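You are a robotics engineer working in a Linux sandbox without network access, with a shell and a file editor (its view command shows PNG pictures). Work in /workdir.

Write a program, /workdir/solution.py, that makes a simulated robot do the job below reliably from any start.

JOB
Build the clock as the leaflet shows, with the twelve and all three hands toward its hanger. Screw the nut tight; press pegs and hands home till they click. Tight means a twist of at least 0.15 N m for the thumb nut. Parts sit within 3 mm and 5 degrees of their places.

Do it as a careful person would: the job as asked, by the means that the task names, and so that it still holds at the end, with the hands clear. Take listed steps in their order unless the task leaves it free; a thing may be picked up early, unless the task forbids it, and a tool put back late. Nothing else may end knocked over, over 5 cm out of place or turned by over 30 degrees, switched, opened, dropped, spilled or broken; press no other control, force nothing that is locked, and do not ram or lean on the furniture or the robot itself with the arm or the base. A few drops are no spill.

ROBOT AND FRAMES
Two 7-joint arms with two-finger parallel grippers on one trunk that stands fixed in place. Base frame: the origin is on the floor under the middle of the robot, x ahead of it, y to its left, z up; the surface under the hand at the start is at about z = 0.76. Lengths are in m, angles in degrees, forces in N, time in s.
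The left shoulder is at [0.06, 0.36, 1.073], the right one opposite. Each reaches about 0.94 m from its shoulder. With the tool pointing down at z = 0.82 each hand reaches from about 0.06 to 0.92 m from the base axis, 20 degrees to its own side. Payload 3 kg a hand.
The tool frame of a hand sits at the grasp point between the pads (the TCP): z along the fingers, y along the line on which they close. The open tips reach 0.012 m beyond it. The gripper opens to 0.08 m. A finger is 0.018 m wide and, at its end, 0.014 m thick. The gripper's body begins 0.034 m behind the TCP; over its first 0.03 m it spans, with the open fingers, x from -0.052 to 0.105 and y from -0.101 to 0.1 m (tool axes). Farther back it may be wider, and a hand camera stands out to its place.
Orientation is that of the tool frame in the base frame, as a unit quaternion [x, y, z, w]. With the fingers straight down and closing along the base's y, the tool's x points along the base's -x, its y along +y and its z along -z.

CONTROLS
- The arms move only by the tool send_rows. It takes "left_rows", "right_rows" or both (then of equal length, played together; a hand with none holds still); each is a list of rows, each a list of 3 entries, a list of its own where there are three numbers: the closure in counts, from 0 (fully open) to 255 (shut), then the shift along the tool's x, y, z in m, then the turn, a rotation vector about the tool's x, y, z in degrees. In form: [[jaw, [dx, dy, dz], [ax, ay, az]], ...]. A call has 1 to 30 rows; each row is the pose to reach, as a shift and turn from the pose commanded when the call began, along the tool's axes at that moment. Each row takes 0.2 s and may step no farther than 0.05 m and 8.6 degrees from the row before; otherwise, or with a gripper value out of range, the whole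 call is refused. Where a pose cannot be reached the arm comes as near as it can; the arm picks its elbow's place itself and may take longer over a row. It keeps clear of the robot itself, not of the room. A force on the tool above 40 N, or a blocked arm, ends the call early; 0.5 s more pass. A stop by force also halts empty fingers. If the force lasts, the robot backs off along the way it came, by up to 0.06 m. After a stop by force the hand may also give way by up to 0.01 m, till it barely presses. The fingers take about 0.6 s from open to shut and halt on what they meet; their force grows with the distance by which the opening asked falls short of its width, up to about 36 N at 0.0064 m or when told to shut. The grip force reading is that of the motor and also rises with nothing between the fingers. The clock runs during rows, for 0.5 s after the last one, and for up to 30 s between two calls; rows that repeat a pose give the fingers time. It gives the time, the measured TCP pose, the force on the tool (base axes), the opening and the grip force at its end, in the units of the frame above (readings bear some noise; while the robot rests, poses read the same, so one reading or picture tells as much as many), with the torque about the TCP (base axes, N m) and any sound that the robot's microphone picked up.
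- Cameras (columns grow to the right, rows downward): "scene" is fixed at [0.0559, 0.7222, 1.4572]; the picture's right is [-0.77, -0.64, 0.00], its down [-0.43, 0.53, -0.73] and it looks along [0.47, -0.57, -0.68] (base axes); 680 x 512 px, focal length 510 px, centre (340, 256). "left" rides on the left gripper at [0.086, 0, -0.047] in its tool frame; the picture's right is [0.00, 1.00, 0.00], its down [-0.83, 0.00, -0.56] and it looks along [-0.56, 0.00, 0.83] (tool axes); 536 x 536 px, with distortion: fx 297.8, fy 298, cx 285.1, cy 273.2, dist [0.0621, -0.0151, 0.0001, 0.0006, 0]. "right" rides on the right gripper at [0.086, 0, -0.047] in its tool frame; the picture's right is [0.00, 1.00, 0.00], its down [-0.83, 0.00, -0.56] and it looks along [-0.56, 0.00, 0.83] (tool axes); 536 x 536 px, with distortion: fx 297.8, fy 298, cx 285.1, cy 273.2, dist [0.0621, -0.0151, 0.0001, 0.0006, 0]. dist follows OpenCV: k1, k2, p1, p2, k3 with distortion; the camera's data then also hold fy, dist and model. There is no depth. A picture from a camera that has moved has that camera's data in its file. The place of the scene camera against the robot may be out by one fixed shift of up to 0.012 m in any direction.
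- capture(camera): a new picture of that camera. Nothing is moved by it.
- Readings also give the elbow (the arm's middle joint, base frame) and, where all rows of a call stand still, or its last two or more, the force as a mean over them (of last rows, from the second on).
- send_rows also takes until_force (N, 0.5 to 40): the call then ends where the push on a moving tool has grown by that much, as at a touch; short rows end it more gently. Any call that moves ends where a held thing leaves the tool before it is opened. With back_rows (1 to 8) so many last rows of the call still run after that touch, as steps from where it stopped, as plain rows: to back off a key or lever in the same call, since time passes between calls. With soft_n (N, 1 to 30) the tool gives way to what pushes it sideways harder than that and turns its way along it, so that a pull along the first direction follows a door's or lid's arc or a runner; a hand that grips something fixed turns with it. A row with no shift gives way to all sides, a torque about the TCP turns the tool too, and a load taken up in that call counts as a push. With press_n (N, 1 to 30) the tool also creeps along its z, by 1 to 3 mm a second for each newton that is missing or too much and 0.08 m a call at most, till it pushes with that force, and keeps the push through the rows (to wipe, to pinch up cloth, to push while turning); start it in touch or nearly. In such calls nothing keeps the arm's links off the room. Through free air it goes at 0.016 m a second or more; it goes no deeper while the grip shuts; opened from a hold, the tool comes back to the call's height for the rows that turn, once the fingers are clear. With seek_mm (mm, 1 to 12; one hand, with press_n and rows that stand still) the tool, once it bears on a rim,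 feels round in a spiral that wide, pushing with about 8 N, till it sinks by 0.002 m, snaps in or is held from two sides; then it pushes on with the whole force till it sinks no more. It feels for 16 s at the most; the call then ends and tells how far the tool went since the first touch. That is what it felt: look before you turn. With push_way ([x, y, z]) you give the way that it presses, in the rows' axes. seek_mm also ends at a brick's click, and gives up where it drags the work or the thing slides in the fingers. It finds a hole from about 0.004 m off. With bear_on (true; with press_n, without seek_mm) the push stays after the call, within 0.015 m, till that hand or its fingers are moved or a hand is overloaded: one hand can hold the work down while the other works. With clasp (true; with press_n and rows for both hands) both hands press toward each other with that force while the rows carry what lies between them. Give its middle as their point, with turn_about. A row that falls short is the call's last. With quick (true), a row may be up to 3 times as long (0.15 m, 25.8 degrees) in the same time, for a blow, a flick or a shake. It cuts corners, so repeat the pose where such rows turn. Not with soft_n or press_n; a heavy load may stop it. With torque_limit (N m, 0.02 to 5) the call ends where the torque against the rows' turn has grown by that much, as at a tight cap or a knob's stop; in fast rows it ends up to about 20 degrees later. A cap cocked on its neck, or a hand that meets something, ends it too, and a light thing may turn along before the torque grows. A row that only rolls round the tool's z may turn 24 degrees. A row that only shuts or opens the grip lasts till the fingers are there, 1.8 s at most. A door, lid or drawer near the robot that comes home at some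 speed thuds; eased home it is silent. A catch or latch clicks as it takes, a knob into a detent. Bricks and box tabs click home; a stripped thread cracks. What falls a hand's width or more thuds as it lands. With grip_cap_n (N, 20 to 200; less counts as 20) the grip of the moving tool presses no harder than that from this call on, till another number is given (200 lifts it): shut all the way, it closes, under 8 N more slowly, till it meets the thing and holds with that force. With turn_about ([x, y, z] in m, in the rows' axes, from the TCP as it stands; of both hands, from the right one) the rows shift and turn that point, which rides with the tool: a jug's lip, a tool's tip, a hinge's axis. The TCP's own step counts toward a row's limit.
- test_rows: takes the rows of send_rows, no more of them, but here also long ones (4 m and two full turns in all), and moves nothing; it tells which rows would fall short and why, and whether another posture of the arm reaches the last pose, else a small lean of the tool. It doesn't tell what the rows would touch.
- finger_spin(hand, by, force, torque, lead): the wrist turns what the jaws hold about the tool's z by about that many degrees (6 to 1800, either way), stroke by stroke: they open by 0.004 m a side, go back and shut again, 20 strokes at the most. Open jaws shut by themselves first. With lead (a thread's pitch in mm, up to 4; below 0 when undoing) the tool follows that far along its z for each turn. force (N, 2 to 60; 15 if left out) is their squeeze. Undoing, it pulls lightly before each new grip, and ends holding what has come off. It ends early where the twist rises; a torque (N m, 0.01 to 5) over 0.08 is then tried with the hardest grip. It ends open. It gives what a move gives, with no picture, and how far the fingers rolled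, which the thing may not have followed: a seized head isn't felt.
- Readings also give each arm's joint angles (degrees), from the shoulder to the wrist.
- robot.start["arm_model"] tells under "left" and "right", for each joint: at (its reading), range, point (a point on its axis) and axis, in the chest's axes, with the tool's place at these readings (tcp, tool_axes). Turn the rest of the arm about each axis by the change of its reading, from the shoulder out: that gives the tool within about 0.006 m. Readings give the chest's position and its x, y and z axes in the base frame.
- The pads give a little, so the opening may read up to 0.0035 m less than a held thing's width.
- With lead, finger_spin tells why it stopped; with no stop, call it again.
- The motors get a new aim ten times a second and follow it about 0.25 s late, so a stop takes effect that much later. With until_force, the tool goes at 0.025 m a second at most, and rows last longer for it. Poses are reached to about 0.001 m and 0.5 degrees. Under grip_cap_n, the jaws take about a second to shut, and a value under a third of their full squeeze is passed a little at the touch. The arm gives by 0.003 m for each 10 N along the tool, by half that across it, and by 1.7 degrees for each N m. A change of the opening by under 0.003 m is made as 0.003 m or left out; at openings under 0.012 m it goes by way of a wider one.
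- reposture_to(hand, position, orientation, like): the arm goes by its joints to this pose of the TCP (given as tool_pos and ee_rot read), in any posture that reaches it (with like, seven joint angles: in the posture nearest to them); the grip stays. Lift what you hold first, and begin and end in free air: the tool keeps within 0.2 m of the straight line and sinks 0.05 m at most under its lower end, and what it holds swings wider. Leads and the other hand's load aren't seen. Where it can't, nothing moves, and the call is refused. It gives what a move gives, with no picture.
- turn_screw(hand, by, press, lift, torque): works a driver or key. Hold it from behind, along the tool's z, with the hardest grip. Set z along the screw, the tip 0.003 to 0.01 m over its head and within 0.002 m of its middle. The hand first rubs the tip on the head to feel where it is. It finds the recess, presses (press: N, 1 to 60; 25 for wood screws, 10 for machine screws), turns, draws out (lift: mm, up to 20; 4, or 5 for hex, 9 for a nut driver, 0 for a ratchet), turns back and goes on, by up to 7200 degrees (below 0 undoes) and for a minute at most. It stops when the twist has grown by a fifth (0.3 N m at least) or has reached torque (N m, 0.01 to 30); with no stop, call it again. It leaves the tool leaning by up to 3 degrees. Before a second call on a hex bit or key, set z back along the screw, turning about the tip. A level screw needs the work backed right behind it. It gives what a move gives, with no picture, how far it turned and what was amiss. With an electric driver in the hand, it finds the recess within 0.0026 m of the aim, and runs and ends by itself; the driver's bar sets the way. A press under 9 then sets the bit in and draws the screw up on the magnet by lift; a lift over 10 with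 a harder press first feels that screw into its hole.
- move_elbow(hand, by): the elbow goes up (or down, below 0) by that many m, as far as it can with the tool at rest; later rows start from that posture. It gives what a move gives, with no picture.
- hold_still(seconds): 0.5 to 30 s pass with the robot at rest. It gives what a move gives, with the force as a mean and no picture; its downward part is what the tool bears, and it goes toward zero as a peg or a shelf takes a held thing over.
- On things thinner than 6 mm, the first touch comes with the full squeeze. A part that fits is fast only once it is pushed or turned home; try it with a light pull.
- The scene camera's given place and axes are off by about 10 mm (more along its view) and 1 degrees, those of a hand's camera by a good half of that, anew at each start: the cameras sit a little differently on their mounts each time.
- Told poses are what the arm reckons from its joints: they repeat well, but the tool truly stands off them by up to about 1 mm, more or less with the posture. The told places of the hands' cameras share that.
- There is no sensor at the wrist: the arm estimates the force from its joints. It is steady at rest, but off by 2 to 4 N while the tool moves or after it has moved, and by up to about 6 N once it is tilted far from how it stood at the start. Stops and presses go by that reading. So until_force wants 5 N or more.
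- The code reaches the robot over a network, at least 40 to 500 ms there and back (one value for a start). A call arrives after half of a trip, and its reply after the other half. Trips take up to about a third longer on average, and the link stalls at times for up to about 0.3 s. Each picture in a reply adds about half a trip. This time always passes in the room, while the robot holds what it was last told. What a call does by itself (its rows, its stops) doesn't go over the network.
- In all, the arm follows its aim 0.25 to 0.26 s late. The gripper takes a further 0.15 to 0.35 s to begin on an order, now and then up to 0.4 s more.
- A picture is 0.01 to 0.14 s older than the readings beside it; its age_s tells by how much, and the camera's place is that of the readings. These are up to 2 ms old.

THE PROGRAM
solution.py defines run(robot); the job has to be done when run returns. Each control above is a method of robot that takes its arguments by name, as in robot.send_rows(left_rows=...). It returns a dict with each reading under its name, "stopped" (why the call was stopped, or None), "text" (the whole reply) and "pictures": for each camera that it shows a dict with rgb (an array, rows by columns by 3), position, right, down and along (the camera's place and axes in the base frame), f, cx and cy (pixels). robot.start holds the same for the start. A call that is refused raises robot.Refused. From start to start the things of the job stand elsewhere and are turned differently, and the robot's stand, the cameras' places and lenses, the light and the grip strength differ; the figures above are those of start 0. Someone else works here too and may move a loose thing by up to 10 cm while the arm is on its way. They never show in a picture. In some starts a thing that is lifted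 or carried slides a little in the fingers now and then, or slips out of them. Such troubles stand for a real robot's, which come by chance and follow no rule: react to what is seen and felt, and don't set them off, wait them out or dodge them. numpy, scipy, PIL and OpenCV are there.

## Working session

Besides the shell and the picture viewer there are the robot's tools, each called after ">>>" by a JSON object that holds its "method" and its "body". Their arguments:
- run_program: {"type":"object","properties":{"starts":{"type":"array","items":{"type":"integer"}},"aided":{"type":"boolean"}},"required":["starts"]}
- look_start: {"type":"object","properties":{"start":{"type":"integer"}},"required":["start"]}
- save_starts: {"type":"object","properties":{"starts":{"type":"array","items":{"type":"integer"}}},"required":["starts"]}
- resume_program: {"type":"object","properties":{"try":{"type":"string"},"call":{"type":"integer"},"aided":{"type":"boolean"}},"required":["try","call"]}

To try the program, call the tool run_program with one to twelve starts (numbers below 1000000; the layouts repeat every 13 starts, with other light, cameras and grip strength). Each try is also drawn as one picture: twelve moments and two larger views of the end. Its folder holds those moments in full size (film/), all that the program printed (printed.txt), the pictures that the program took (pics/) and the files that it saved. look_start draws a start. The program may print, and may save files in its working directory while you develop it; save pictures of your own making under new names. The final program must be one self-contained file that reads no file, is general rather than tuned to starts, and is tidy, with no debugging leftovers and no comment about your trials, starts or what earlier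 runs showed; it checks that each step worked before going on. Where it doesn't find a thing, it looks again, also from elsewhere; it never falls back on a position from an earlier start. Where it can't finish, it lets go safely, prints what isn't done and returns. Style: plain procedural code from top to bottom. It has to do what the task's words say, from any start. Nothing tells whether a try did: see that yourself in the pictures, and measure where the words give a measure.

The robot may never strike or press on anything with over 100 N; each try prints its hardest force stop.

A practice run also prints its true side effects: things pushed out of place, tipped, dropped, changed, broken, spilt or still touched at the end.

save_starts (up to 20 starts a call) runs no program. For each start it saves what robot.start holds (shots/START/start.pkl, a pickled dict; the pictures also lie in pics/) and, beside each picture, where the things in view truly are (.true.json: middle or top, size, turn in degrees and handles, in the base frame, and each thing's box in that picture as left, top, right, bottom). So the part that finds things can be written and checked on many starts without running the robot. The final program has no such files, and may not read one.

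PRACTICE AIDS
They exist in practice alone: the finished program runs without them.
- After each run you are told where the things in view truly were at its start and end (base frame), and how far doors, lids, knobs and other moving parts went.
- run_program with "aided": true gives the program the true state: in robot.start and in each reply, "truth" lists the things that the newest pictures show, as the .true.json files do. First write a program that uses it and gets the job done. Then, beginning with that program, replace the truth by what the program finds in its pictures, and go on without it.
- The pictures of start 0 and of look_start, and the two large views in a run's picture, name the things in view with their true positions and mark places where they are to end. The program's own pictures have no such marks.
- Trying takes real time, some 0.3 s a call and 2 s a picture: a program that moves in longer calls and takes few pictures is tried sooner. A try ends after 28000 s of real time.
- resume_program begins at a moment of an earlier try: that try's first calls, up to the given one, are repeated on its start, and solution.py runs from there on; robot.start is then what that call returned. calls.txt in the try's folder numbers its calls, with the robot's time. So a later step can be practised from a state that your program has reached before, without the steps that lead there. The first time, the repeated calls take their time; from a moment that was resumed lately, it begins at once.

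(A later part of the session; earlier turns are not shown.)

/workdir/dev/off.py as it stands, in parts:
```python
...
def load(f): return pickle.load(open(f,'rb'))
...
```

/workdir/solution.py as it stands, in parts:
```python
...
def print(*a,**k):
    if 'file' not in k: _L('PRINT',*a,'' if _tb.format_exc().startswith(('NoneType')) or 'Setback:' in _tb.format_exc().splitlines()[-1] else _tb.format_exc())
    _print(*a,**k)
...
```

>>> {"method": "run_program", "body": {"starts": [200,201,202,203,204,205,206,207,208,209,210,211], "aided": false}}

```text
start 200: the program ran to its end; ended at 1320 s after 704 calls; force stops 0; side effects: none; picture: runs/045_start200/film.png
truly, at the start (base frame, m): rubber washer middle [0.645, -0.27, 0.779], turned -90.0 degrees; clock dial middle [0.625, 0.335, 0.778], turned 50.0 degrees; brass washer middle [0.585, -0.27, 0.779], turned -90.0 degrees; thumb nut middle [0.588, -0.415, 0.764], turned -21.0 degrees; gold hour peg middle [0.411, 0.114, 0.767], turned 128.0 degrees; gold hour peg middle [0.759, -0.171, 0.767], turned -8.0 degrees; red hour peg middle [0.534, -0.158, 0.776], turned -2.0 degrees; gold hour peg middle [0.431, -0.19, 0.776], turned 14.0 degrees; gold hour peg middle [0.537, -0.267, 0.776], turned -110.0 degrees; red hour peg middle [0.722, -0.269, 0.776], turned 7.0 degrees; gold hour peg middle [0.538, -0.129, 0.776], turned 58.0 degrees; gold hour peg middle [0.586, -0.103, 0.781], turned -90.0 degrees; red hour peg middle [0.728, 0.062, 0.776], turned 55.0 degrees; gold hour peg middle [0.61, -0.229, 0.776], turned 17.0 degrees; gold hour peg middle [0.425, -0.075, 0.776], turned -42.0 degrees; red hour peg middle [0.795, -0.303, 0.767], turned -58.0 degrees
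truly, at the end (base frame, m): clock dial middle [0.57, 0.101, 0.807], turned -91.0 degrees; thumb nut middle [0.57, 0.101, 0.822], turned 155.0 degrees; gold hour peg middle [0.607, 0.163, 0.808], turned 169.0 degrees; gold hour peg middle [0.508, 0.137, 0.808], turned -102.0 degrees; red hour peg middle [0.571, 0.173, 0.808], turned -79.0 degrees; gold hour peg middle [0.605, 0.038, 0.809], turned -150.0 degrees; gold hour peg middle [0.507, 0.065, 0.808], turned -153.0 degrees; red hour peg middle [0.569, 0.029, 0.808], turned -75.0 degrees; gold hour peg middle [0.535, 0.163, 0.81], turned -155.0 degrees; gold hour peg middle [0.632, 0.064, 0.808], turned 179.0 degrees; red hour peg middle [0.498, 0.101, 0.808], turned 166.0 degrees; gold hour peg middle [0.633, 0.136, 0.808], turned 90.0 degrees; gold hour peg middle [0.533, 0.039, 0.809], turned -120.0 degrees; red hour peg middle [0.642, 0.1, 0.808], turned -165.0 degrees; hour hand middle [0.591, 0.1, 0.832], turned -91.0 degrees; minute hand middle [0.606, 0.1, 0.842], turned -91.0 degrees
Setback: the fingers did not close on the red peg.
The clock is built.

start 201: the program ran to its end; ended at 1074 s after 625 calls; force stops 0; side effects: none; picture: runs/045_start201/film.png
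truly, at the start (base frame, m): rubber washer middle [0.645, -0.27, 0.779], turned -90.0 degrees; clock dial middle [0.638, 0.389, 0.778], turned -101.0 degrees; brass washer middle [0.585, -0.27, 0.779], turned -90.0 degrees; thumb nut middle [0.674, -0.36, 0.764], turned 114.0 degrees; gold hour peg middle [0.542, -0.139, 0.776], turned 168.0 degrees; gold hour peg middle [0.78, -0.216, 0.767], turned -3.0 degrees; red hour peg middle [0.63, -0.103, 0.781], turned -90.0 degrees; gold hour peg middle [0.586, -0.147, 0.781], turned -90.0 degrees; gold hour peg middle [0.536, -0.215, 0.776], turned -175.0 degrees; red hour peg middle [0.488, -0.276, 0.776], turned 180.0 degrees; gold hour peg middle [0.63, -0.147, 0.781], turned -90.0 degrees; gold hour peg middle [0.467, -0.136, 0.776], turned -164.0 degrees; red hour peg middle [0.729, 0.124, 0.776], turned 167.0 degrees; gold hour peg middle [0.568, -0.37, 0.767], turned 20.0 degrees; gold hour peg middle [0.63, -0.059, 0.781], turned -90.0 degrees; red hour peg middle [0.771, -0.079, 0.767], turned 145.0 degrees
truly, at the end (base frame, m): clock dial middle [0.573, 0.099, 0.807], turned -90.0 degrees; thumb nut middle [0.573, 0.099, 0.822], turned -55.0 degrees; gold hour peg middle [0.636, 0.135, 0.808], turned -146.0 degrees; gold hour peg middle [0.511, 0.063, 0.808], turned 168.0 degrees; red hour peg middle [0.645, 0.099, 0.808], turned -43.0 degrees; gold hour peg middle [0.537, 0.037, 0.809], turned 1.0 degrees; gold hour peg middle [0.537, 0.162, 0.808], turned -60.0 degrees; red hour peg middle [0.573, 0.171, 0.808], turned -75.0 degrees; gold hour peg middle [0.609, 0.037, 0.809], turned -73.0 degrees; gold hour peg middle [0.609, 0.162, 0.808], turned -105.0 degrees; red hour peg middle [0.573,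 0.027, 0.808], turned 166.0 degrees; gold hour peg middle [0.511, 0.135, 0.808], turned -87.0 degrees; red hour peg middle [0.501, 0.099, 0.808], turned -148.0 degrees; hour hand middle [0.594, 0.099, 0.832], turned -91.0 degrees; minute hand middle [0.609, 0.099, 0.842], turned -90.0 degrees; second hand middle [0.612, 0.1, 0.852], turned -90.0 degrees
Setback: the nut is not where it was.
The clock is built.

start 202: the program ran to its end; ended at 1408 s after 768 calls; force stops 0; side effects: none; picture: runs/045_start202/film.png
truly, at the start (base frame, m): rubber washer middle [0.645, -0.27, 0.779], turned -90.0 degrees; clock dial middle [0.591, 0.441, 0.778], turned -7.0 degrees; brass washer middle [0.585, -0.27, 0.779], turned -90.0 degrees; thumb nut middle [0.506, -0.327, 0.77], turned 106.0 degrees; gold hour peg middle [0.428, -0.177, 0.776], turned 151.0 degrees; gold hour peg middle [0.722, -0.075, 0.776], turned 39.0 degrees; red hour peg middle [0.553, -0.126, 0.776], turned 104.0 degrees; gold hour peg middle [0.477, -0.145, 0.776], turned 177.0 degrees; gold hour peg middle [0.658, -0.335, 0.769], turned -77.0 degrees; red hour peg middle [0.734, -0.317, 0.776], turned 68.0 degrees; gold hour peg middle [0.63, -0.147, 0.781], turned -90.0 degrees; gold hour peg middle [0.586, -0.103, 0.781], turned -90.0 degrees; red hour peg middle [0.769, 0.119, 0.767], turned 47.0 degrees; gold hour peg middle [0.566, -0.36, 0.767], turned 142.0 degrees; gold hour peg middle [0.437, -0.235, 0.776], turned 95.0 degrees; red hour peg middle [0.783, -0.132, 0.767], turned 172.0 degrees
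truly, at the end (base frame, m): clock dial middle [0.573, 0.099, 0.807], turned -90.0 degrees; thumb nut middle [0.573, 0.099, 0.822], turned 156.0 degrees; gold hour peg middle [0.537, 0.037, 0.808], turned 166.0 degrees; gold hour peg middle [0.537, 0.161, 0.808], turned 120.0 degrees; red hour peg middle [0.501, 0.099, 0.808], turned 167.0 degrees; gold hour peg middle [0.635, 0.135, 0.808], turned 122.0 degrees; gold hour peg middle [0.609, 0.161, 0.809], turned 3.0 degrees; red hour peg middle [0.645, 0.099, 0.809], turned 121.0 degrees; gold hour peg middle [0.609, 0.037, 0.808], turned -104.0 degrees; gold hour peg middle [0.635, 0.063, 0.808], turned -29.0 degrees; red hour peg middle [0.573, 0.171, 0.808], turned -104.0 degrees; gold hour peg middle [0.511, 0.063, 0.808], turned 150.0 degrees; gold hour peg middle [0.51, 0.135, 0.808], turned -15.0 degrees; red hour peg middle [0.573, 0.027, 0.808], turned -28.0 degrees; hour hand middle [0.594, 0.1, 0.832], turned -88.0 degrees; minute hand middle [0.609, 0.1, 0.842], turned -89.0 degrees
Setback: the fingers did not close on the second hand.
The clock is built.

start 203: the program ran to its end; ended at 1193 s after 695 calls; force stops 0; side effects: none; picture: runs/045_start203/film.png
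truly, at the start (base frame, m): rubber washer middle [0.645, -0.27, 0.779], turned -90.0 degrees; clock dial middle [0.625, 0.335, 0.778], turned 50.0 degrees; brass washer middle [0.585, -0.27, 0.779], turned -90.0 degrees; thumb nut middle [0.524, -0.305, 0.773], turned 90.0 degrees; gold hour peg middle [0.586, -0.059, 0.781], turned -90.0 degrees; gold hour peg middle [0.784, -0.115, 0.767], turned -178.0 degrees; red hour peg middle [0.432, -0.203, 0.776], turned 99.0 degrees; gold hour peg middle [0.425, -0.152, 0.776], turned 37.0 degrees; gold hour peg middle [0.725, -0.206, 0.776], turned 108.0 degrees; red hour peg middle [0.559, -0.357, 0.767], turned 100.0 degrees; gold hour peg middle [0.63, -0.147, 0.781], turned -90.0 degrees; gold hour peg middle [0.472, -0.16, 0.776], turned 132.0 degrees; red hour peg middle [0.684, -0.022, 0.776], turned -179.0 degrees; gold hour peg middle [0.599, -0.366, 0.767], turned -126.0 degrees; gold hour peg middle [0.402, -0.066, 0.767], turned -176.0 degrees; red hour peg middle [0.764, -0.062, 0.767], turned 21.0 degrees
truly, at the end (base frame, m): clock dial middle [0.572, 0.1, 0.807], turned -90.0 degrees; thumb nut middle [0.572, 0.099, 0.822], turned 129.0 degrees; gold hour peg middle [0.537, 0.038, 0.808], turned -15.0 degrees; gold hour peg middle [0.608, 0.162, 0.808], turned -15.0 degrees; red hour peg middle [0.5, 0.1, 0.808], turned 169.0 degrees; gold hour peg middle [0.51, 0.136, 0.808], turned -102.0 degrees; gold hour peg middle [0.635, 0.136, 0.808], turned -146.0 degrees; red hour peg middle [0.572, 0.172, 0.809], turned -87.0 degrees; gold hour peg middle [0.608, 0.038, 0.809], turned -136.0 degrees; gold hour peg middle [0.536, 0.162, 0.808], turned 121.0 degrees; red hour peg middle [0.572, 0.028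, 0.809], turned 165.0 degrees; gold hour peg middle [0.51, 0.064, 0.808], turned -120.0 degrees; gold hour peg middle [0.635, 0.064, 0.809], turned 165.0 degrees; hour hand middle [0.593, 0.099, 0.832], turned -90.0 degrees; minute hand middle [0.608, 0.1, 0.842], turned -90.0 degrees; second hand middle [0.611, 0.1, 0.852], turned -90.0 degrees
The clock is built.

start 204: the program ran to its end; ended at 1197 s after 739 calls; force stops 0; side effects: none; picture: runs/045_start204/film.png
truly, at the start (base frame, m): rubber washer middle [0.645, -0.27, 0.779], turned -90.0 degrees; clock dial middle [0.625, 0.335, 0.778], turned 50.0 degrees; brass washer middle [0.585, -0.27, 0.779], turned -90.0 degrees; thumb nut middle [0.488, -0.294, 0.773], turned 88.0 degrees; gold hour peg middle [0.434, 0.151, 0.776], turned 90.0 degrees; gold hour peg middle [0.736, 0.105, 0.776], turned -67.0 degrees; red hour peg middle [0.548, -0.151, 0.776], turned -130.0 degrees; gold hour peg middle [0.586, -0.147, 0.781], turned -90.0 degrees; gold hour peg middle [0.714, -0.193, 0.776], turned -85.0 degrees; red hour peg middle [0.705, -0.281, 0.776], turned 18.0 degrees; gold hour peg middle [0.47, -0.15, 0.776], turned 168.0 degrees; gold hour peg middle [0.406, 0.078, 0.767], turned 75.0 degrees; red hour peg middle [0.769, -0.13, 0.767], turned -126.0 degrees; gold hour peg middle [0.569, -0.233, 0.776], turned -178.0 degrees; gold hour peg middle [0.657, -0.029, 0.776], turned -91.0 degrees; red hour peg middle [0.785, -0.063, 0.767], turned 105.0 degrees
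truly, at the end (base frame, m): clock dial middle [0.572, 0.1, 0.807], turned -90.0 degrees; thumb nut middle [0.572, 0.1, 0.822], turned 178.0 degrees; gold hour peg middle [0.51, 0.137, 0.808], turned 74.0 degrees; gold hour peg middle [0.634, 0.136, 0.808], turned -152.0 degrees; red hour peg middle [0.572, 0.172, 0.809], turned 45.0 degrees; gold hour peg middle [0.509, 0.065, 0.809], turned -30.0 degrees; red hour peg middle [0.5, 0.101, 0.808], turned 166.0 degrees; gold hour peg middle [0.608, 0.162, 0.808], turned -106.0 degrees; gold hour peg middle [0.535, 0.038, 0.808], turned -15.0 degrees; gold hour peg middle [0.536, 0.163, 0.809], turned 120.0 degrees; red hour peg middle [0.571, 0.028, 0.808], turned -105.0 degrees; hour hand middle [0.593, 0.1, 0.832], turned -90.0 degrees; minute hand middle [0.608, 0.098, 0.842], turned -93.0 degrees; second hand middle [0.61, 0.1, 0.852], turned -89.0 degrees; clock case middle [0.59, 0.1, 0.81], turned -90.0 degrees; clock work board middle [0.585, 0.1, 0.777], turned -90.0 degrees
The clock is built.

start 205: the program ran to its end; ended at 1326 s after 768 calls; force stops 0; side effects: none; picture: runs/045_start205/film.png
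truly, at the start (base frame, m): rubber washer middle [0.595, -0.32, 0.779], turned -90.0 degrees; clock dial middle [0.575, 0.285, 0.778], turned 50.0 degrees; brass washer middle [0.535, -0.32, 0.779], turned -90.0 degrees; thumb nut middle [0.48, -0.28, 0.773], turned -75.0 degrees; gold hour peg middle [0.536, -0.109, 0.781], turned -90.0 degrees; gold hour peg middle [0.715, -0.202, 0.767], turned 22.0 degrees; red hour peg middle [0.58, -0.153, 0.781], turned -90.0 degrees; gold hour peg middle [0.383, -0.279, 0.776], turned -29.0 degrees; gold hour peg middle [0.534, -0.28, 0.776], turned 87.0 degrees; red hour peg middle [0.664, -0.239, 0.776], turned 21.0 degrees; gold hour peg middle [0.58, -0.197, 0.781], turned -90.0 degrees; gold hour peg middle [0.359, -0.064, 0.767], turned -114.0 degrees; red hour peg middle [0.674, 0.024, 0.776], turned 134.0 degrees; gold hour peg middle [0.581, -0.39, 0.769], turned -93.0 degrees; gold hour peg middle [0.58, -0.109, 0.781], turned -90.0 degrees; red hour peg middle [0.739, -0.252, 0.767], turned 86.0 degrees
truly, at the end (base frame, m): clock dial middle [0.52, 0.051, 0.807], turned -90.0 degrees; thumb nut middle [0.52, 0.05, 0.822], turned -34.0 degrees; gold hour peg middle [0.556, -0.011, 0.808], turned -75.0 degrees; gold hour peg middle [0.458, 0.015, 0.808], turned -122.0 degrees; red hour peg middle [0.592, 0.051, 0.808], turned -44.0 degrees; gold hour peg middle [0.458, 0.087, 0.808], turned 77.0 degrees; gold hour peg middle [0.484, 0.113, 0.808], turned -147.0 degrees; red hour peg middle [0.448, 0.051, 0.808], turned -135.0 degrees; gold hour peg middle [0.582, 0.015, 0.808], turned -75.0 degrees; gold hour peg middle [0.556, 0.113, 0.808], turned -107.0 degrees; red hour peg middle [0.52, -0.021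, 0.808], turned -165.0 degrees; gold hour peg middle [0.582, 0.087, 0.809], turned 116.0 degrees; gold hour peg middle [0.484, -0.011, 0.808], turned -150.0 degrees; red hour peg middle [0.52, 0.123, 0.808], turned -44.0 degrees; hour hand middle [0.541, 0.05, 0.832], turned -90.0 degrees; minute hand middle [0.556, 0.05, 0.842], turned -90.0 degrees
Setback: the red peg is not where it was.
The clock is built.

start 206: the program ran to its end; ended at 1150 s after 692 calls; force stops 0; side effects: none; picture: runs/045_start206/film.png
truly, at the start (base frame, m): rubber washer middle [0.645, -0.27, 0.779], turned -90.0 degrees; clock dial middle [0.597, 0.353, 0.778], turned 98.0 degrees; brass washer middle [0.585, -0.27, 0.779], turned -90.0 degrees; thumb nut middle [0.646, -0.316, 0.773], turned -69.0 degrees; gold hour peg middle [0.405, 0.154, 0.767], turned 178.0 degrees; gold hour peg middle [0.794, -0.035, 0.767], turned -95.0 degrees; red hour peg middle [0.521, 0.216, 0.776], turned 49.0 degrees; gold hour peg middle [0.487, -0.145, 0.776], turned 45.0 degrees; gold hour peg middle [0.452, -0.256, 0.776], turned 101.0 degrees; red hour peg middle [0.731, -0.361, 0.767], turned -36.0 degrees; gold hour peg middle [0.546, -0.131, 0.776], turned 114.0 degrees; gold hour peg middle [0.586, -0.103, 0.781], turned -90.0 degrees; red hour peg middle [0.718, -0.078, 0.776], turned 85.0 degrees; gold hour peg middle [0.594, -0.318, 0.776], turned 113.0 degrees; gold hour peg middle [0.63, -0.059, 0.781], turned -90.0 degrees; red hour peg middle [0.736, -0.125, 0.776], turned 91.0 degrees
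truly, at the end (base frame, m): clock dial middle [0.574, 0.099, 0.807], turned -89.0 degrees; thumb nut middle [0.573, 0.099, 0.822], turned 91.0 degrees; gold hour peg middle [0.636, 0.064, 0.808], turned 46.0 degrees; gold hour peg middle [0.609, 0.162, 0.808], turned -105.0 degrees; red hour peg middle [0.573, 0.171, 0.808], turned 105.0 degrees; gold hour peg middle [0.537, 0.161, 0.808], turned -151.0 degrees; gold hour peg middle [0.512, 0.062, 0.808], turned -119.0 degrees; gold hour peg middle [0.538, 0.036, 0.808], turned -104.0 degrees; red hour peg middle [0.502, 0.098, 0.808], turned -163.0 degrees; gold hour peg middle [0.511, 0.134, 0.808], turned -74.0 degrees; gold hour peg middle [0.61, 0.037, 0.809], turned -119.0 degrees; red hour peg middle [0.574, 0.027, 0.809], turned -105.0 degrees; hour hand middle [0.594, 0.1, 0.832], turned -89.0 degrees; minute hand middle [0.609, 0.1, 0.842], turned -88.0 degrees; second hand middle [0.612, 0.1, 0.852], turned -90.0 degrees; clock case middle [0.592, 0.1, 0.81], turned -89.0 degrees
The clock is built.

start 207: the program ran to its end; ended at 1015 s after 635 calls; force stops 0; side effects: none; picture: runs/045_start207/film.png
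truly, at the start (base frame, m): rubber washer middle [0.545, -0.37, 0.779], turned -90.0 degrees; clock dial middle [0.552, 0.344, 0.778], turned -79.0 degrees; brass washer middle [0.485, -0.37, 0.779], turned -90.0 degrees; thumb nut middle [0.594, -0.343, 0.773], turned 160.0 degrees; gold hour peg middle [0.486, -0.159, 0.781], turned -90.0 degrees; gold hour peg middle [0.606, -0.191, 0.776], turned -8.0 degrees; red hour peg middle [0.346, 0.032, 0.776], turned 125.0 degrees; gold hour peg middle [0.486, -0.247, 0.781], turned -90.0 degrees; gold hour peg middle [0.514, -0.463, 0.767], turned -178.0 degrees; red hour peg middle [0.379, -0.36, 0.776], turned 111.0 degrees; gold hour peg middle [0.328, -0.283, 0.776], turned 93.0 degrees; gold hour peg middle [0.486, -0.203, 0.781], turned -90.0 degrees; red hour peg middle [0.703, -0.193, 0.767], turned 112.0 degrees; gold hour peg middle [0.622, -0.413, 0.776], turned 80.0 degrees; gold hour peg middle [0.53, -0.159, 0.781], turned -90.0 degrees; red hour peg middle [0.635, -0.105, 0.776], turned 12.0 degrees
truly, at the end (base frame, m): clock dial middle [0.469, 0.001, 0.807], turned -89.0 degrees; brass washer middle [0.47, 0.001, 0.817], turned -15.0 degrees; thumb nut middle [0.47, 0.0, 0.822], turned 170.0 degrees; gold hour peg middle [0.506, -0.061, 0.808], turned -119.0 degrees; gold hour peg middle [0.531, 0.037, 0.808], turned -30.0 degrees; red hour peg middle [0.468, 0.073, 0.808], turned -43.0 degrees; gold hour peg middle [0.407, -0.036, 0.808], turned -90.0 degrees; gold hour peg middle [0.433, 0.062, 0.809], turned 152.0 degrees; red hour peg middle [0.397, 0.0, 0.809], turned 133.0 degrees; gold hour peg middle [0.505, 0.063, 0.808], turned -164.0 degrees; gold hour peg middle [0.407, 0.036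, 0.808], turned -44.0 degrees; gold hour peg middle [0.532, -0.035, 0.808], turned -105.0 degrees; red hour peg middle [0.47, -0.071, 0.808], turned -71.0 degrees; hour hand middle [0.491, 0.0, 0.832], turned -90.0 degrees; minute hand middle [0.506, -0.001, 0.842], turned -92.0 degrees; second hand middle [0.508, 0.0, 0.852], turned -91.0 degrees
Setback: the gold peg slipped out of the fingers.
The clock is built.

start 208: the program ran to its end; ended at 1392 s after 760 calls; force stops 0; side effects: none; picture: runs/045_start208/film.png
truly, at the start (base frame, m): rubber washer middle [0.495, -0.27, 0.779], turned -90.0 degrees; clock dial middle [0.474, 0.387, 0.778], turned 38.0 degrees; brass washer middle [0.435, -0.27, 0.779], turned -90.0 degrees; thumb nut middle [0.525, -0.315, 0.773], turned -42.0 degrees; gold hour peg middle [0.273, 0.043, 0.776], turned 66.0 degrees; gold hour peg middle [0.64, -0.036, 0.767], turned 102.0 degrees; red hour peg middle [0.48, -0.103, 0.781], turned -90.0 degrees; gold hour peg middle [0.436, -0.147, 0.781], turned -90.0 degrees; gold hour peg middle [0.482, -0.363, 0.767], turned 45.0 degrees; red hour peg middle [0.414, -0.352, 0.767], turned 88.0 degrees; gold hour peg middle [0.48, -0.147, 0.781], turned -90.0 degrees; gold hour peg middle [0.436, -0.103, 0.781], turned -90.0 degrees; red hour peg middle [0.654, -0.159, 0.767], turned 81.0 degrees; gold hour peg middle [0.39, -0.228, 0.776], turned 107.0 degrees; gold hour peg middle [0.272, -0.12, 0.776], turned 137.0 degrees; red hour peg middle [0.551, -0.053, 0.776], turned -2.0 degrees
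truly, at the end (base frame, m): clock dial middle [0.424, 0.1, 0.807], turned -91.0 degrees; thumb nut middle [0.423, 0.1, 0.822], turned 58.0 degrees; gold hour peg middle [0.361, 0.064, 0.808], turned 122.0 degrees; gold hour peg middle [0.487, 0.135, 0.809], turned 151.0 degrees; red hour peg middle [0.496, 0.099, 0.808], turned -45.0 degrees; gold hour peg middle [0.459, 0.037, 0.808], turned -90.0 degrees; gold hour peg middle [0.362, 0.136, 0.809], turned -46.0 degrees; red hour peg middle [0.352, 0.1, 0.808], turned 134.0 degrees; gold hour peg middle [0.387, 0.038, 0.808], turned -105.0 degrees; red hour peg middle [0.423, 0.028, 0.808], turned -120.0 degrees; gold hour peg middle [0.46, 0.162, 0.808], turned 167.0 degrees; gold hour peg middle [0.388, 0.162, 0.808], turned -59.0 degrees; red hour peg middle [0.424, 0.172, 0.808], turned 135.0 degrees; hour hand middle [0.444, 0.1, 0.832], turned -90.0 degrees; minute hand middle [0.459, 0.101, 0.842], turned -89.0 degrees; second hand middle [0.462, 0.099, 0.852], turned -92.0 degrees
Setback: the fingers did not close on the red peg.
Setback: the fingers did not close on the red peg.
The clock is built.

start 209: the program ran to its end; ended at 1342 s after 787 calls; force stops 0; side effects: none; picture: runs/045_start209/film.png
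truly, at the start (base frame, m): rubber washer middle [0.645, -0.27, 0.779], turned -90.0 degrees; clock dial middle [0.59, 0.488, 0.778], turned -120.0 degrees; brass washer middle [0.585, -0.27, 0.779], turned -90.0 degrees; thumb nut middle [0.551, -0.198, 0.773], turned 178.0 degrees; gold hour peg middle [0.406, 0.155, 0.767], turned 138.0 degrees; gold hour peg middle [0.746, 0.072, 0.776], turned 64.0 degrees; red hour peg middle [0.658, -0.026, 0.776], turned 118.0 degrees; gold hour peg middle [0.423, -0.057, 0.776], turned -115.0 degrees; gold hour peg middle [0.716, -0.251, 0.776], turned 128.0 degrees; red hour peg middle [0.723, -0.205, 0.776], turned 179.0 degrees; gold hour peg middle [0.558, -0.127, 0.776], turned 151.0 degrees; gold hour peg middle [0.427, 0.087, 0.776], turned 70.0 degrees; red hour peg middle [0.779, -0.101, 0.767], turned -39.0 degrees; gold hour peg middle [0.582, -0.341, 0.767], turned 20.0 degrees; gold hour peg middle [0.63, -0.059, 0.781], turned -90.0 degrees; red hour peg middle [0.764, -0.324, 0.767], turned -14.0 degrees
truly, at the end (base frame, m): clock dial middle [0.571, 0.099, 0.807], turned -90.0 degrees; thumb nut middle [0.57, 0.099, 0.822], turned -101.0 degrees; gold hour peg middle [0.633, 0.063, 0.808], turned -136.0 degrees; gold hour peg middle [0.633, 0.135, 0.809], turned 62.0 degrees; red hour peg middle [0.571, 0.171, 0.808], turned -137.0 degrees; gold hour peg middle [0.508, 0.063, 0.808], turned -178.0 degrees; gold hour peg middle [0.607, 0.161, 0.808], turned -136.0 degrees; red hour peg middle [0.499, 0.099, 0.808], turned -165.0 degrees; gold hour peg middle [0.535, 0.037, 0.808], turned -164.0 degrees; gold hour peg middle [0.535, 0.161, 0.808], turned 179.0 degrees; red hour peg middle [0.643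, 0.099, 0.809], turned -164.0 degrees; gold hour peg middle [0.508, 0.135, 0.809], turned -46.0 degrees; gold hour peg middle [0.607, 0.037, 0.808], turned -75.0 degrees; red hour peg middle [0.571, 0.027, 0.809], turned -165.0 degrees; hour hand middle [0.592, 0.1, 0.832], turned -89.0 degrees; minute hand middle [0.607, 0.1, 0.842], turned -89.0 degrees
Setback: the fingers did not close on the gold peg.
Setback: the gold peg is not where it was.
The clock is built.

start 210: the program ran to its end; ended at 1305 s after 749 calls; force stops 2, the hardest at 40 N; side effects: none; picture: runs/045_start210/film.png
truly, at the start (base frame, m): rubber washer middle [0.645, -0.32, 0.779], turned -90.0 degrees; clock dial middle [0.621, 0.331, 0.778], turned -178.0 degrees; brass washer middle [0.585, -0.32, 0.779], turned -90.0 degrees; thumb nut middle [0.535, -0.277, 0.773], turned 80.0 degrees; gold hour peg middle [0.53, -0.201, 0.776], turned 52.0 degrees; gold hour peg middle [0.775, -0.329, 0.767], turned 66.0 degrees; red hour peg middle [0.63, -0.153, 0.781], turned -90.0 degrees; gold hour peg middle [0.586, -0.197, 0.781], turned -90.0 degrees; gold hour peg middle [0.696, -0.264, 0.776], turned -69.0 degrees; red hour peg middle [0.524, -0.321, 0.776], turned 127.0 degrees; gold hour peg middle [0.63, -0.197, 0.781], turned -90.0 degrees; gold hour peg middle [0.424, -0.002, 0.776], turned 144.0 degrees; red hour peg middle [0.773, -0.244, 0.767], turned 35.0 degrees; gold hour peg middle [0.675, -0.37, 0.776], turned 154.0 degrees; gold hour peg middle [0.609, 0.166, 0.776], turned 12.0 degrees; red hour peg middle [0.788, -0.137, 0.767], turned -8.0 degrees
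truly, at the end (base frame, m): clock dial middle [0.573, 0.05, 0.807], turned -89.0 degrees; thumb nut middle [0.573, 0.05, 0.822], turned 91.0 degrees; gold hour peg middle [0.537, 0.111, 0.809], turned 150.0 degrees; gold hour peg middle [0.538, -0.013, 0.808], turned 16.0 degrees; red hour peg middle [0.645, 0.05, 0.808], turned -44.0 degrees; gold hour peg middle [0.636, 0.014, 0.808], turned -29.0 degrees; gold hour peg middle [0.512, 0.013, 0.809], turned 150.0 degrees; red hour peg middle [0.574, -0.022, 0.808], turned -133.0 degrees; gold hour peg middle [0.61, -0.012, 0.808], turned -45.0 degrees; gold hour peg middle [0.635, 0.086, 0.809], turned 92.0 degrees; red hour peg middle [0.573, 0.122, 0.808], turned -14.0 degrees; gold hour peg middle [0.511, 0.085, 0.809], turned -74.0 degrees; gold hour peg middle [0.608, 0.112, 0.809], turned -164.0 degrees; red hour peg middle [0.501, 0.049, 0.808], turned -133.0 degrees; hour hand middle [0.594, 0.05, 0.832], turned -90.0 degrees; minute hand middle [0.609, 0.051, 0.842], turned -88.0 degrees
Setback: the red peg does not stand in the hole of the 9.
The clock is built.

start 211: the program ran to its end; ended at 1434 s after 864 calls; force stops 0; side effects: none; picture: runs/045_start211/film.png
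truly, at the start (base frame, m): rubber washer middle [0.645, -0.27, 0.779], turned -90.0 degrees; clock dial middle [0.639, 0.42, 0.778], turned -19.0 degrees; brass washer middle [0.585, -0.27, 0.779], turned -90.0 degrees; thumb nut middle [0.738, -0.249, 0.773], turned -29.0 degrees; gold hour peg middle [0.422, 0.019, 0.776], turned 92.0 degrees; gold hour peg middle [0.741, 0.112, 0.776], turned -58.0 degrees; red hour peg middle [0.46, -0.144, 0.776], turned 141.0 degrees; gold hour peg middle [0.548, -0.141, 0.776], turned -28.0 degrees; gold hour peg middle [0.537, -0.316, 0.776], turned 116.0 degrees; red hour peg middle [0.623, -0.226, 0.776], turned 158.0 degrees; gold hour peg middle [0.63, -0.147, 0.781], turned -90.0 degrees; gold hour peg middle [0.586, -0.103, 0.781], turned -90.0 degrees; red hour peg middle [0.713, -0.02, 0.776], turned -69.0 degrees; gold hour peg middle [0.484, -0.277, 0.776], turned 95.0 degrees; gold hour peg middle [0.427, -0.174, 0.776], turned -105.0 degrees; red hour peg middle [0.716, -0.155, 0.776], turned -3.0 degrees
truly, at the end (base frame, m): clock dial middle [0.57, 0.101, 0.807], turned -90.0 degrees; thumb nut middle [0.571, 0.1, 0.822], turned 48.0 degrees; gold hour peg middle [0.535, 0.164, 0.808], turned -93.0 degrees; gold hour peg middle [0.633, 0.137, 0.808], turned 88.0 degrees; red hour peg middle [0.498, 0.102, 0.808], turned -104.0 degrees; gold hour peg middle [0.607, 0.163, 0.808], turned 166.0 degrees; gold hour peg middle [0.534, 0.039, 0.808], turned -106.0 degrees; red hour peg middle [0.571, 0.173, 0.808], turned -74.0 degrees; gold hour peg middle [0.606, 0.039, 0.809], turned -105.0 degrees; red hour peg middle [0.57, 0.029, 0.808], turned 77.0 degrees; gold hour peg middle [0.508, 0.066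, 0.808], turned -150.0 degrees; gold hour peg middle [0.508, 0.138, 0.808], turned 75.0 degrees; hour hand middle [0.592, 0.1, 0.832], turned -90.0 degrees; minute hand middle [0.607, 0.101, 0.842], turned -89.0 degrees; second hand middle [0.609, 0.1, 0.852], turned -90.0 degrees; clock case middle [0.589, 0.1, 0.81], turned -90.0 degrees
Setback: the gold peg slipped out of the fingers.
Setback: the nut slipped out of the fingers.
Setback: the fingers did not close on the nut.
Setback: the fingers did not close on the gold peg.
Setback: the gold peg slipped out of the fingers.
Setback: the fingers did not close on the gold peg.
The clock is built.
```

```bash
cd /workdir/runs; ls 045_start204 | grep -v "^v" ; ls 045_start204/film; python - <<'E'
from PIL import Image
ims=[]
for s in range(200,212):
    im=Image.open(f'/workdir/runs/045_start{s}/film.png'); ims.append(im.crop((0,600,1280,1000)))
print(im.size)
E
cp /workdir/solution.py /tmp/sol045.py
```

```text
calls.txt
film
film.png
log.txt
pics
printed.txt
solution.py
00_0s.png
01_34s.png
02_79s.png
03_115s.png
04_151s.png
05_212s.png
06_388s.png
07_535s.png
08_666s.png
09_915s.png
10_1069s.png
11_1197s.png
(1280, 1000)
```

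View /workdir/runs/045_start204/film.png

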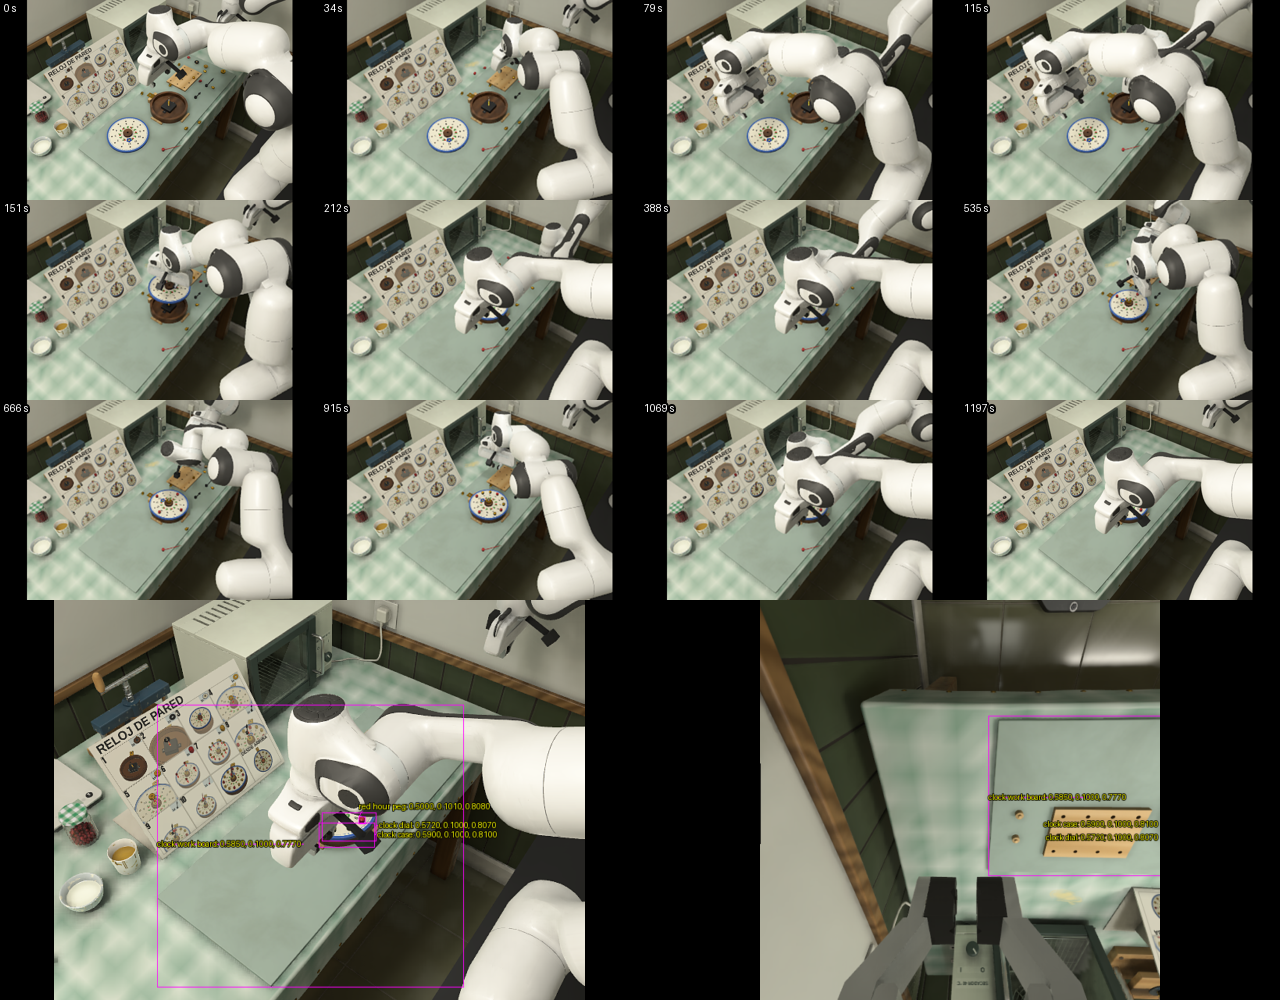

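```bash
cd /workdir/runs; python - <<'E'
import pickle,glob,cv2,numpy as np
ims=[]
for s in range(200,212):
    f=sorted(glob.glob(f'045_start{s}/v*.pkl'))[-1]
    d=pickle.load(open(f,'rb')); im=cv2.imdecode(d['png'],1); im=cv2.resize(im,(420,420),interpolation=cv2.INTER_AREA)
    cv2.putText(im,str(s),(5,20),0,0.7,(0,0,255),2); ims.append(im)
cv2.imwrite('/tmp/o.png',np.vstack([np.hstack(ims[i:i+4]) for i in (0,4,8)]))
E
ls 045_start204/pics | tail -3
```

```text
786_left.png
788_left.json
788_left.png
```

View /tmp/o.png

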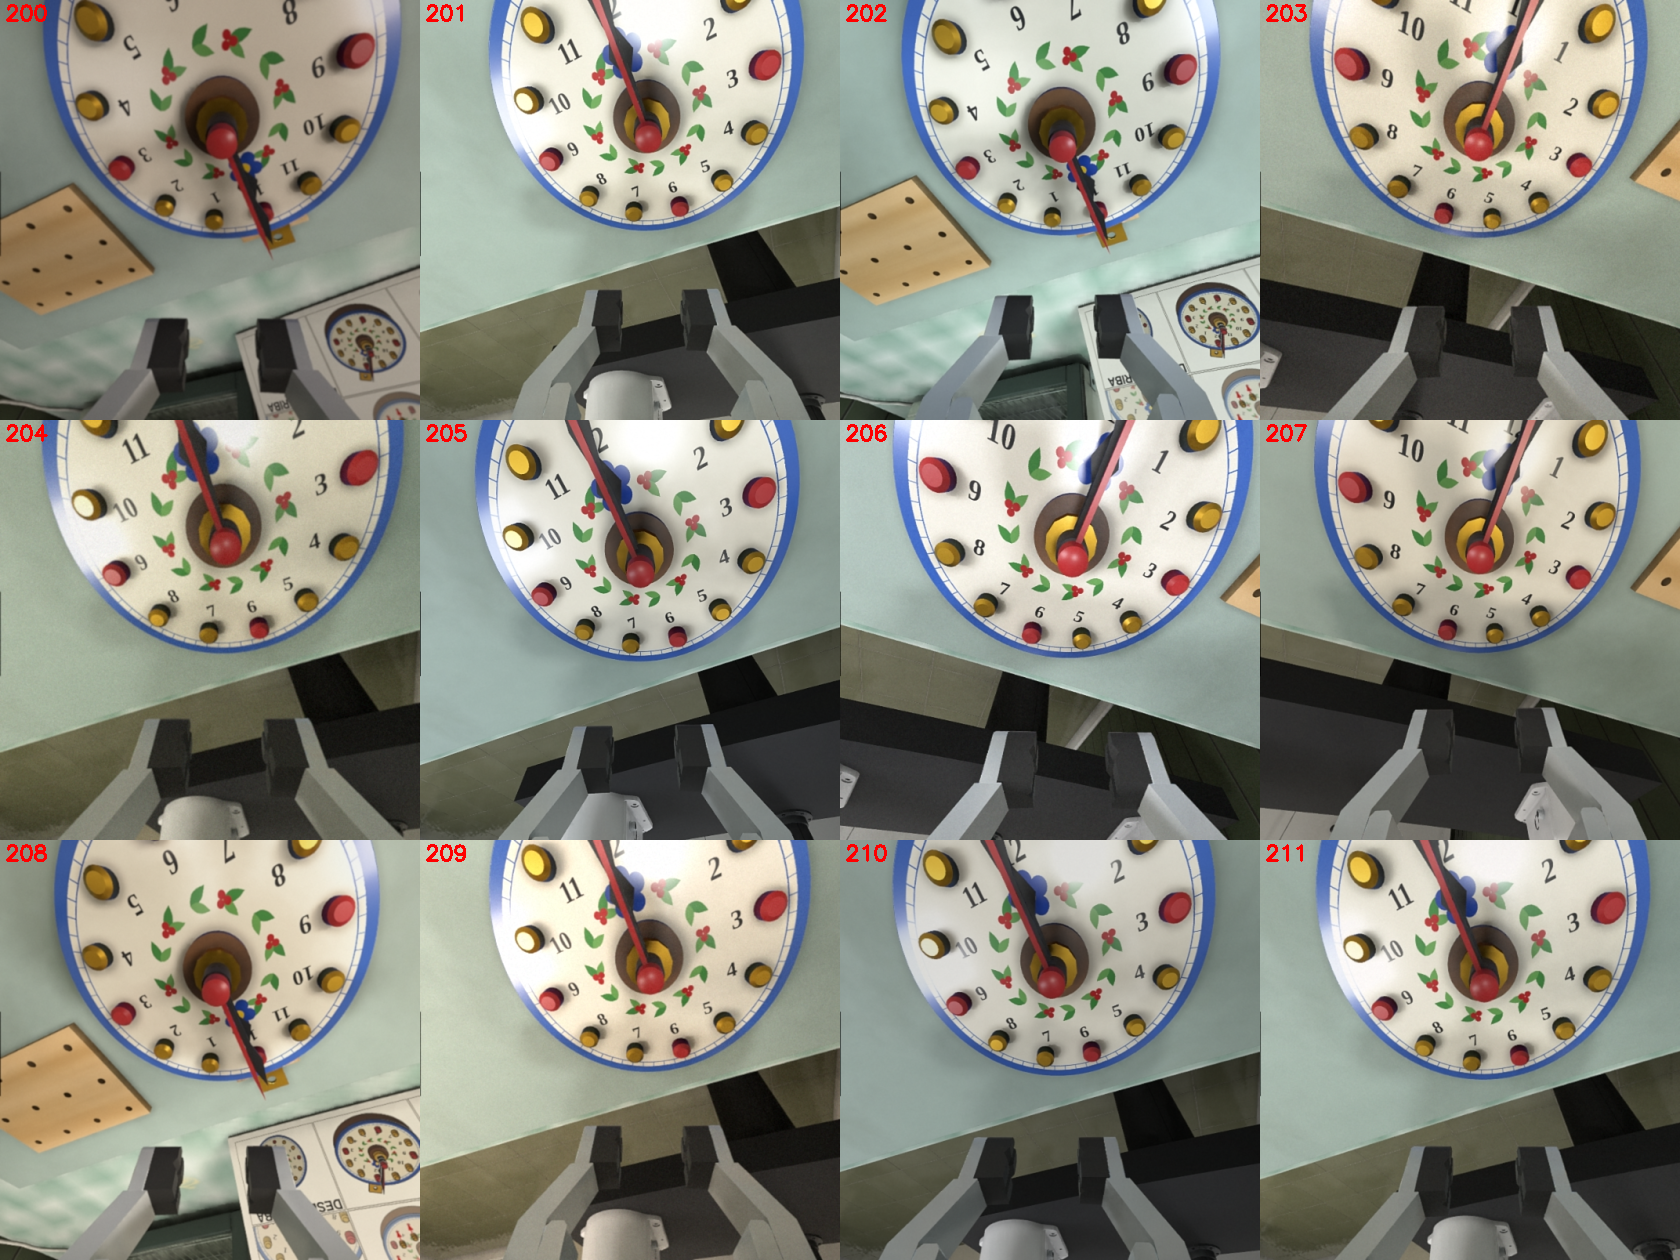

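```bash
cd /workdir/runs; for s in $(seq 200 211); do echo -n "$s snaps $(grep -c 'heard: snap' 045_start$s/log.txt) other: $(grep -o "heard: [a-z ,]*" 045_start$s/log.txt | grep -v snap | sort | uniq -c | tr '\n' ' ') spins: "; grep finger_spin 045_start$s/log.txt | sed -E "s/.*\] F .*'fingers rolled: ([-0-9.]+)'.*'strokes: ([0-9]+)'(.*)/\1\3/" | sed 's/stopped: the twist at the wrist rose to the torque asked for/TIGHT/' | tr '\n' ' '; echo; done; grep -n -B14 -A8 "limit at 40" 045_start210/log.txt | grep -v "^[0-9]*-      " | cut -c1-230
```

```text
200 snaps 15 other:  spins: 1070.0] 900.0] 184.0, 'TIGHT'] 
201 snaps 15 other:  spins: 1070.0] 900.0] 185.0, 'TIGHT'] 
202 snaps 15 other:  spins: 1070.0] 900.0] 185.0, 'TIGHT'] 
203 snaps 15 other:  spins: 1070.0] 900.0] 209.0, 'TIGHT'] 
204 snaps 15 other:  spins: 1070.0] 900.0] 184.0, 'TIGHT'] 
205 snaps 15 other:  spins: 1080.0] 900.0] 184.0, 'TIGHT'] 
206 snaps 15 other:  spins: 1070.0] 900.0] 184.0, 'TIGHT'] 
207 snaps 15 other:  spins: 1090.0] 900.0] 175.0, 'TIGHT'] 
208 snaps 15 other:  spins: 1070.0] 900.0] 184.0, 'TIGHT'] 
209 snaps 15 other:  spins: 1070.0] 900.0] 209.0, 'TIGHT'] 
210 snaps 15 other:  spins: 1080.0] 900.0] 184.0, 'TIGHT'] 
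211 snaps 15 other:  spins: 1070.0] 900.0] 235.0, 'TIGHT'] 
396-[641 1144s 2193w]     send_rows right {'press_n': 22} [0.6368, 0.0873, 0.8183] F [-5.2, -4.2, 21.5] gap 0.013 ['heard: snap']
397-[643 1147s 2203w] attempt v133 1.7c ==== set_peg 11 True
398-[643 1147s 2203w] plan_grip v133 0.0c left fit c0.8 [-39, 0, 0] b[-198.6, 306.9, 13.5] w0.015 o0.023
399-[644 1150s 2206w] step_aside v133 0.1c right True
400-[646 1152s 2209w] look_again v134 0.4c hour hand b[-199.2, 306.3, 4.5] up1.00 hd-60.9 q0.90 n1
401-[646 1152s 2209w] plan_grip v134 0.0c left fit c0.6 [-38, 0, 0] b[-199.2, 306.3, 13.5] w0.015 o0.023
402-[649 1156s 2215w] look_again v135 1.1c hour hand b[-198.7, 306.2, 4.5] up1.00 hd-61.1 q0.91 n2
403-[649 1156s 2215w] plan_grip v135 0.0c left fit c0.5 [-39, 0, 0] b[-198.7, 306.2, 13.5] w0.015 o0.023
404-[653 1163s 2222w] pick_up v135 0.0c left fit gap 0.0133
405-[656 1167s 2230w]   prior left hold[0.0, 0.0, 9.0] ax[-0. -0. -1.] hour hand b[-54.6, 225.7, 107.7] up1.00 hd0.9
406-[656 1167s 2230w] see_load v136 0.0c left hold[-0.2, -0.2, 7.3] ax[-0. -0. -1.] hour hand b[-54.4, 225.6, 109.4] up1.00 hd2.0
407-[658 1168s 2234w] locate_shaft v137 0.1c True [0.5751 0.0493 0.7694]
408-[660 1170s 2239w]   prior left hold[-0.2, -0.2, 7.3] ax[-0. -0. -1.] hour hand b[-55.4, 225.5, 107.0] up1.00 hd1.0
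409-[660 1170s 2239w] see_load v138 0.0c left hold[-0.2, -0.2, 7.3] ax[-0. -0. -1.] hour hand b[-55.4, 225.4, 107.0] up1.00 hd1.1
410:[663 1175s 2252w]     send_rows left {'press_n': 22} [0.5743, 0.05, 0.8384] F [-0.2, 0.3, -0.4] gap 0.0137 ['stopped in row 4 (left hand): the force on the tool passed its limit at 40 N (the readings are from after the stop); 
411-[669 1180s 2262w] locate_shaft v140 0.1c True [0.5751 0.0493 0.769 ]
412-[669 1180s 2262w] seen_on_shaft v140 0.3c hour hand b[-55.4, 225.0, 64.3] up1.00 hd-3.5
413-[678 1192s 2285w] turn_to_hanger v141 0.1c left None
414-[682 1194s 2290w] locate_shaft v143 0.1c True [0.5751 0.0493 0.769 ]
415-[682 1194s 2290w] seen_on_shaft v143 0.2c hour hand b[-55.3, 224.8, 64.6] up1.00 hd0.0
416-[687 1201s 2301w]     send_rows left {'until_force': 7} [0.5742, 0.0501, 0.8495] F [-1.3, 1.1, 0.6] gap 0.0086 ["stopped in row 9 (left hand): the force on the tool changed by as much as was asked; the commanded pose now lies 
417-[688 1204s 2315w]     send_rows left {'press_n': 28} [0.5753, 0.0492, 0.848] F [-11.8, 6.3, 29.9] gap 0.0097 ['heard: snap']
418-[689 1205s 2320w] press_from_above v144 0.1c left True
--
439-[719 1242s 2403w] plan_grip v153 0.1c left fit c0.4 [68, 0, 0] b[-135.2, 611.0, 14.0] w0.013 o0.021
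440-[721 1245s 2406w] look_again v154 0.3c second hand b[-134.5, 610.3, 5.0] up1.00 hd-90.3 q0.87 n1
441-[721 1245s 2407w] plan_grip v154 0.0c left fit c0.1 [67, 0, 0] b[-134.5, 610.3, 14.0] w0.013 o0.021
442-[724 1249s 2413w] look_again v155 0.9c second hand b[-134.6, 610.6, 5.0] up1.00 hd-90.1 q0.88 n2
443-[724 1249s 2413w] plan_grip v155 0.0c left fit c0.0 [67, 0, 0] b[-134.6, 610.6, 14.0] w0.013 o0.021
444-[728 1256s 2420w] pick_up v155 0.0c left fit gap 0.0119
445-[729 1260s 2425w] step_aside v155 0.0c right True
446-[732 1267s 2437w]   prior left hold[0.0, 0.0, 9.0] ax[-0.  0. -1.] second hand b[-56.4, 224.4, 107.8] up1.00 hd0.8
447-[732 1267s 2437w] see_load v156 0.0c left hold[-0.1, -0.2, 7.6] ax[-0.  0. -1.] second hand b[-56.4, 224.6, 109.2] up1.00 hd1.4
448-[734 1269s 2440w] locate_shaft v157 0.1c True [0.5729 0.0501 0.7695]
449-[736 1270s 2443w]   prior left hold[-0.1, -0.2, 7.6] ax[-0.  0. -1.] second hand b[-57.7, 226.0, 107.5] up1.00 hd1.4
450-[736 1270s 2443w] see_load v158 0.0c left hold[-0.0, -0.4, 7.5] ax[-0.  0. -1.] second hand b[-57.6, 226.1, 107.7] up1.00 hd1.1
451-[738 1273s 2450w]     send_rows left {'until_force': 6} [0.5724, 0.0503, 0.8642] F [0.2, 0.5, -1.2] gap 0.0119 ["stopped in row 3 (left hand): the force on the tool changed by as much as was asked; the commanded pose now lies 
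452-[739 1290s 2522w]     send_rows left {'press_n': 9, 'seek_mm': 2} [0.5726, 0.0505, 0.8591] F [-5.4, -1.2, 7.1] gap 0.0119 ['the left tool went since the first touch: [-0.0005, 0.0006, -0.0047]']
453:[741 1293s 2535w]     send_rows left {'press_n': 22} [0.5725, 0.0503, 0.858] F [-1.6, 1.8, -0.4] gap 0.0119 ['heard: snap', 'stopped in row 6 (left hand): the force on the tool passed its limit at 40 N (the readings are from a
454-[747 1298s 2545w] locate_shaft v160 0.1c True [0.5728 0.049  0.7695]
455-[747 1298s 2546w] seen_on_shaft v160 0.5c second hand b[-57.4, 224.8, 84.8] up1.00 hd1.4
456-[747 1298s 2546w] attempt v160 2.7c ==== press_hand second hand True
457-[748 1300s 2547w] step_aside v160 0.0c right True
458-[749 1305s 2552w] step_aside v160 0.1c left True
459-[749 1305s 2552w] attempt v160 0.1c ==== draw_back None True
460-[749 1305s 2552w] PRINT The clock is built. 
```

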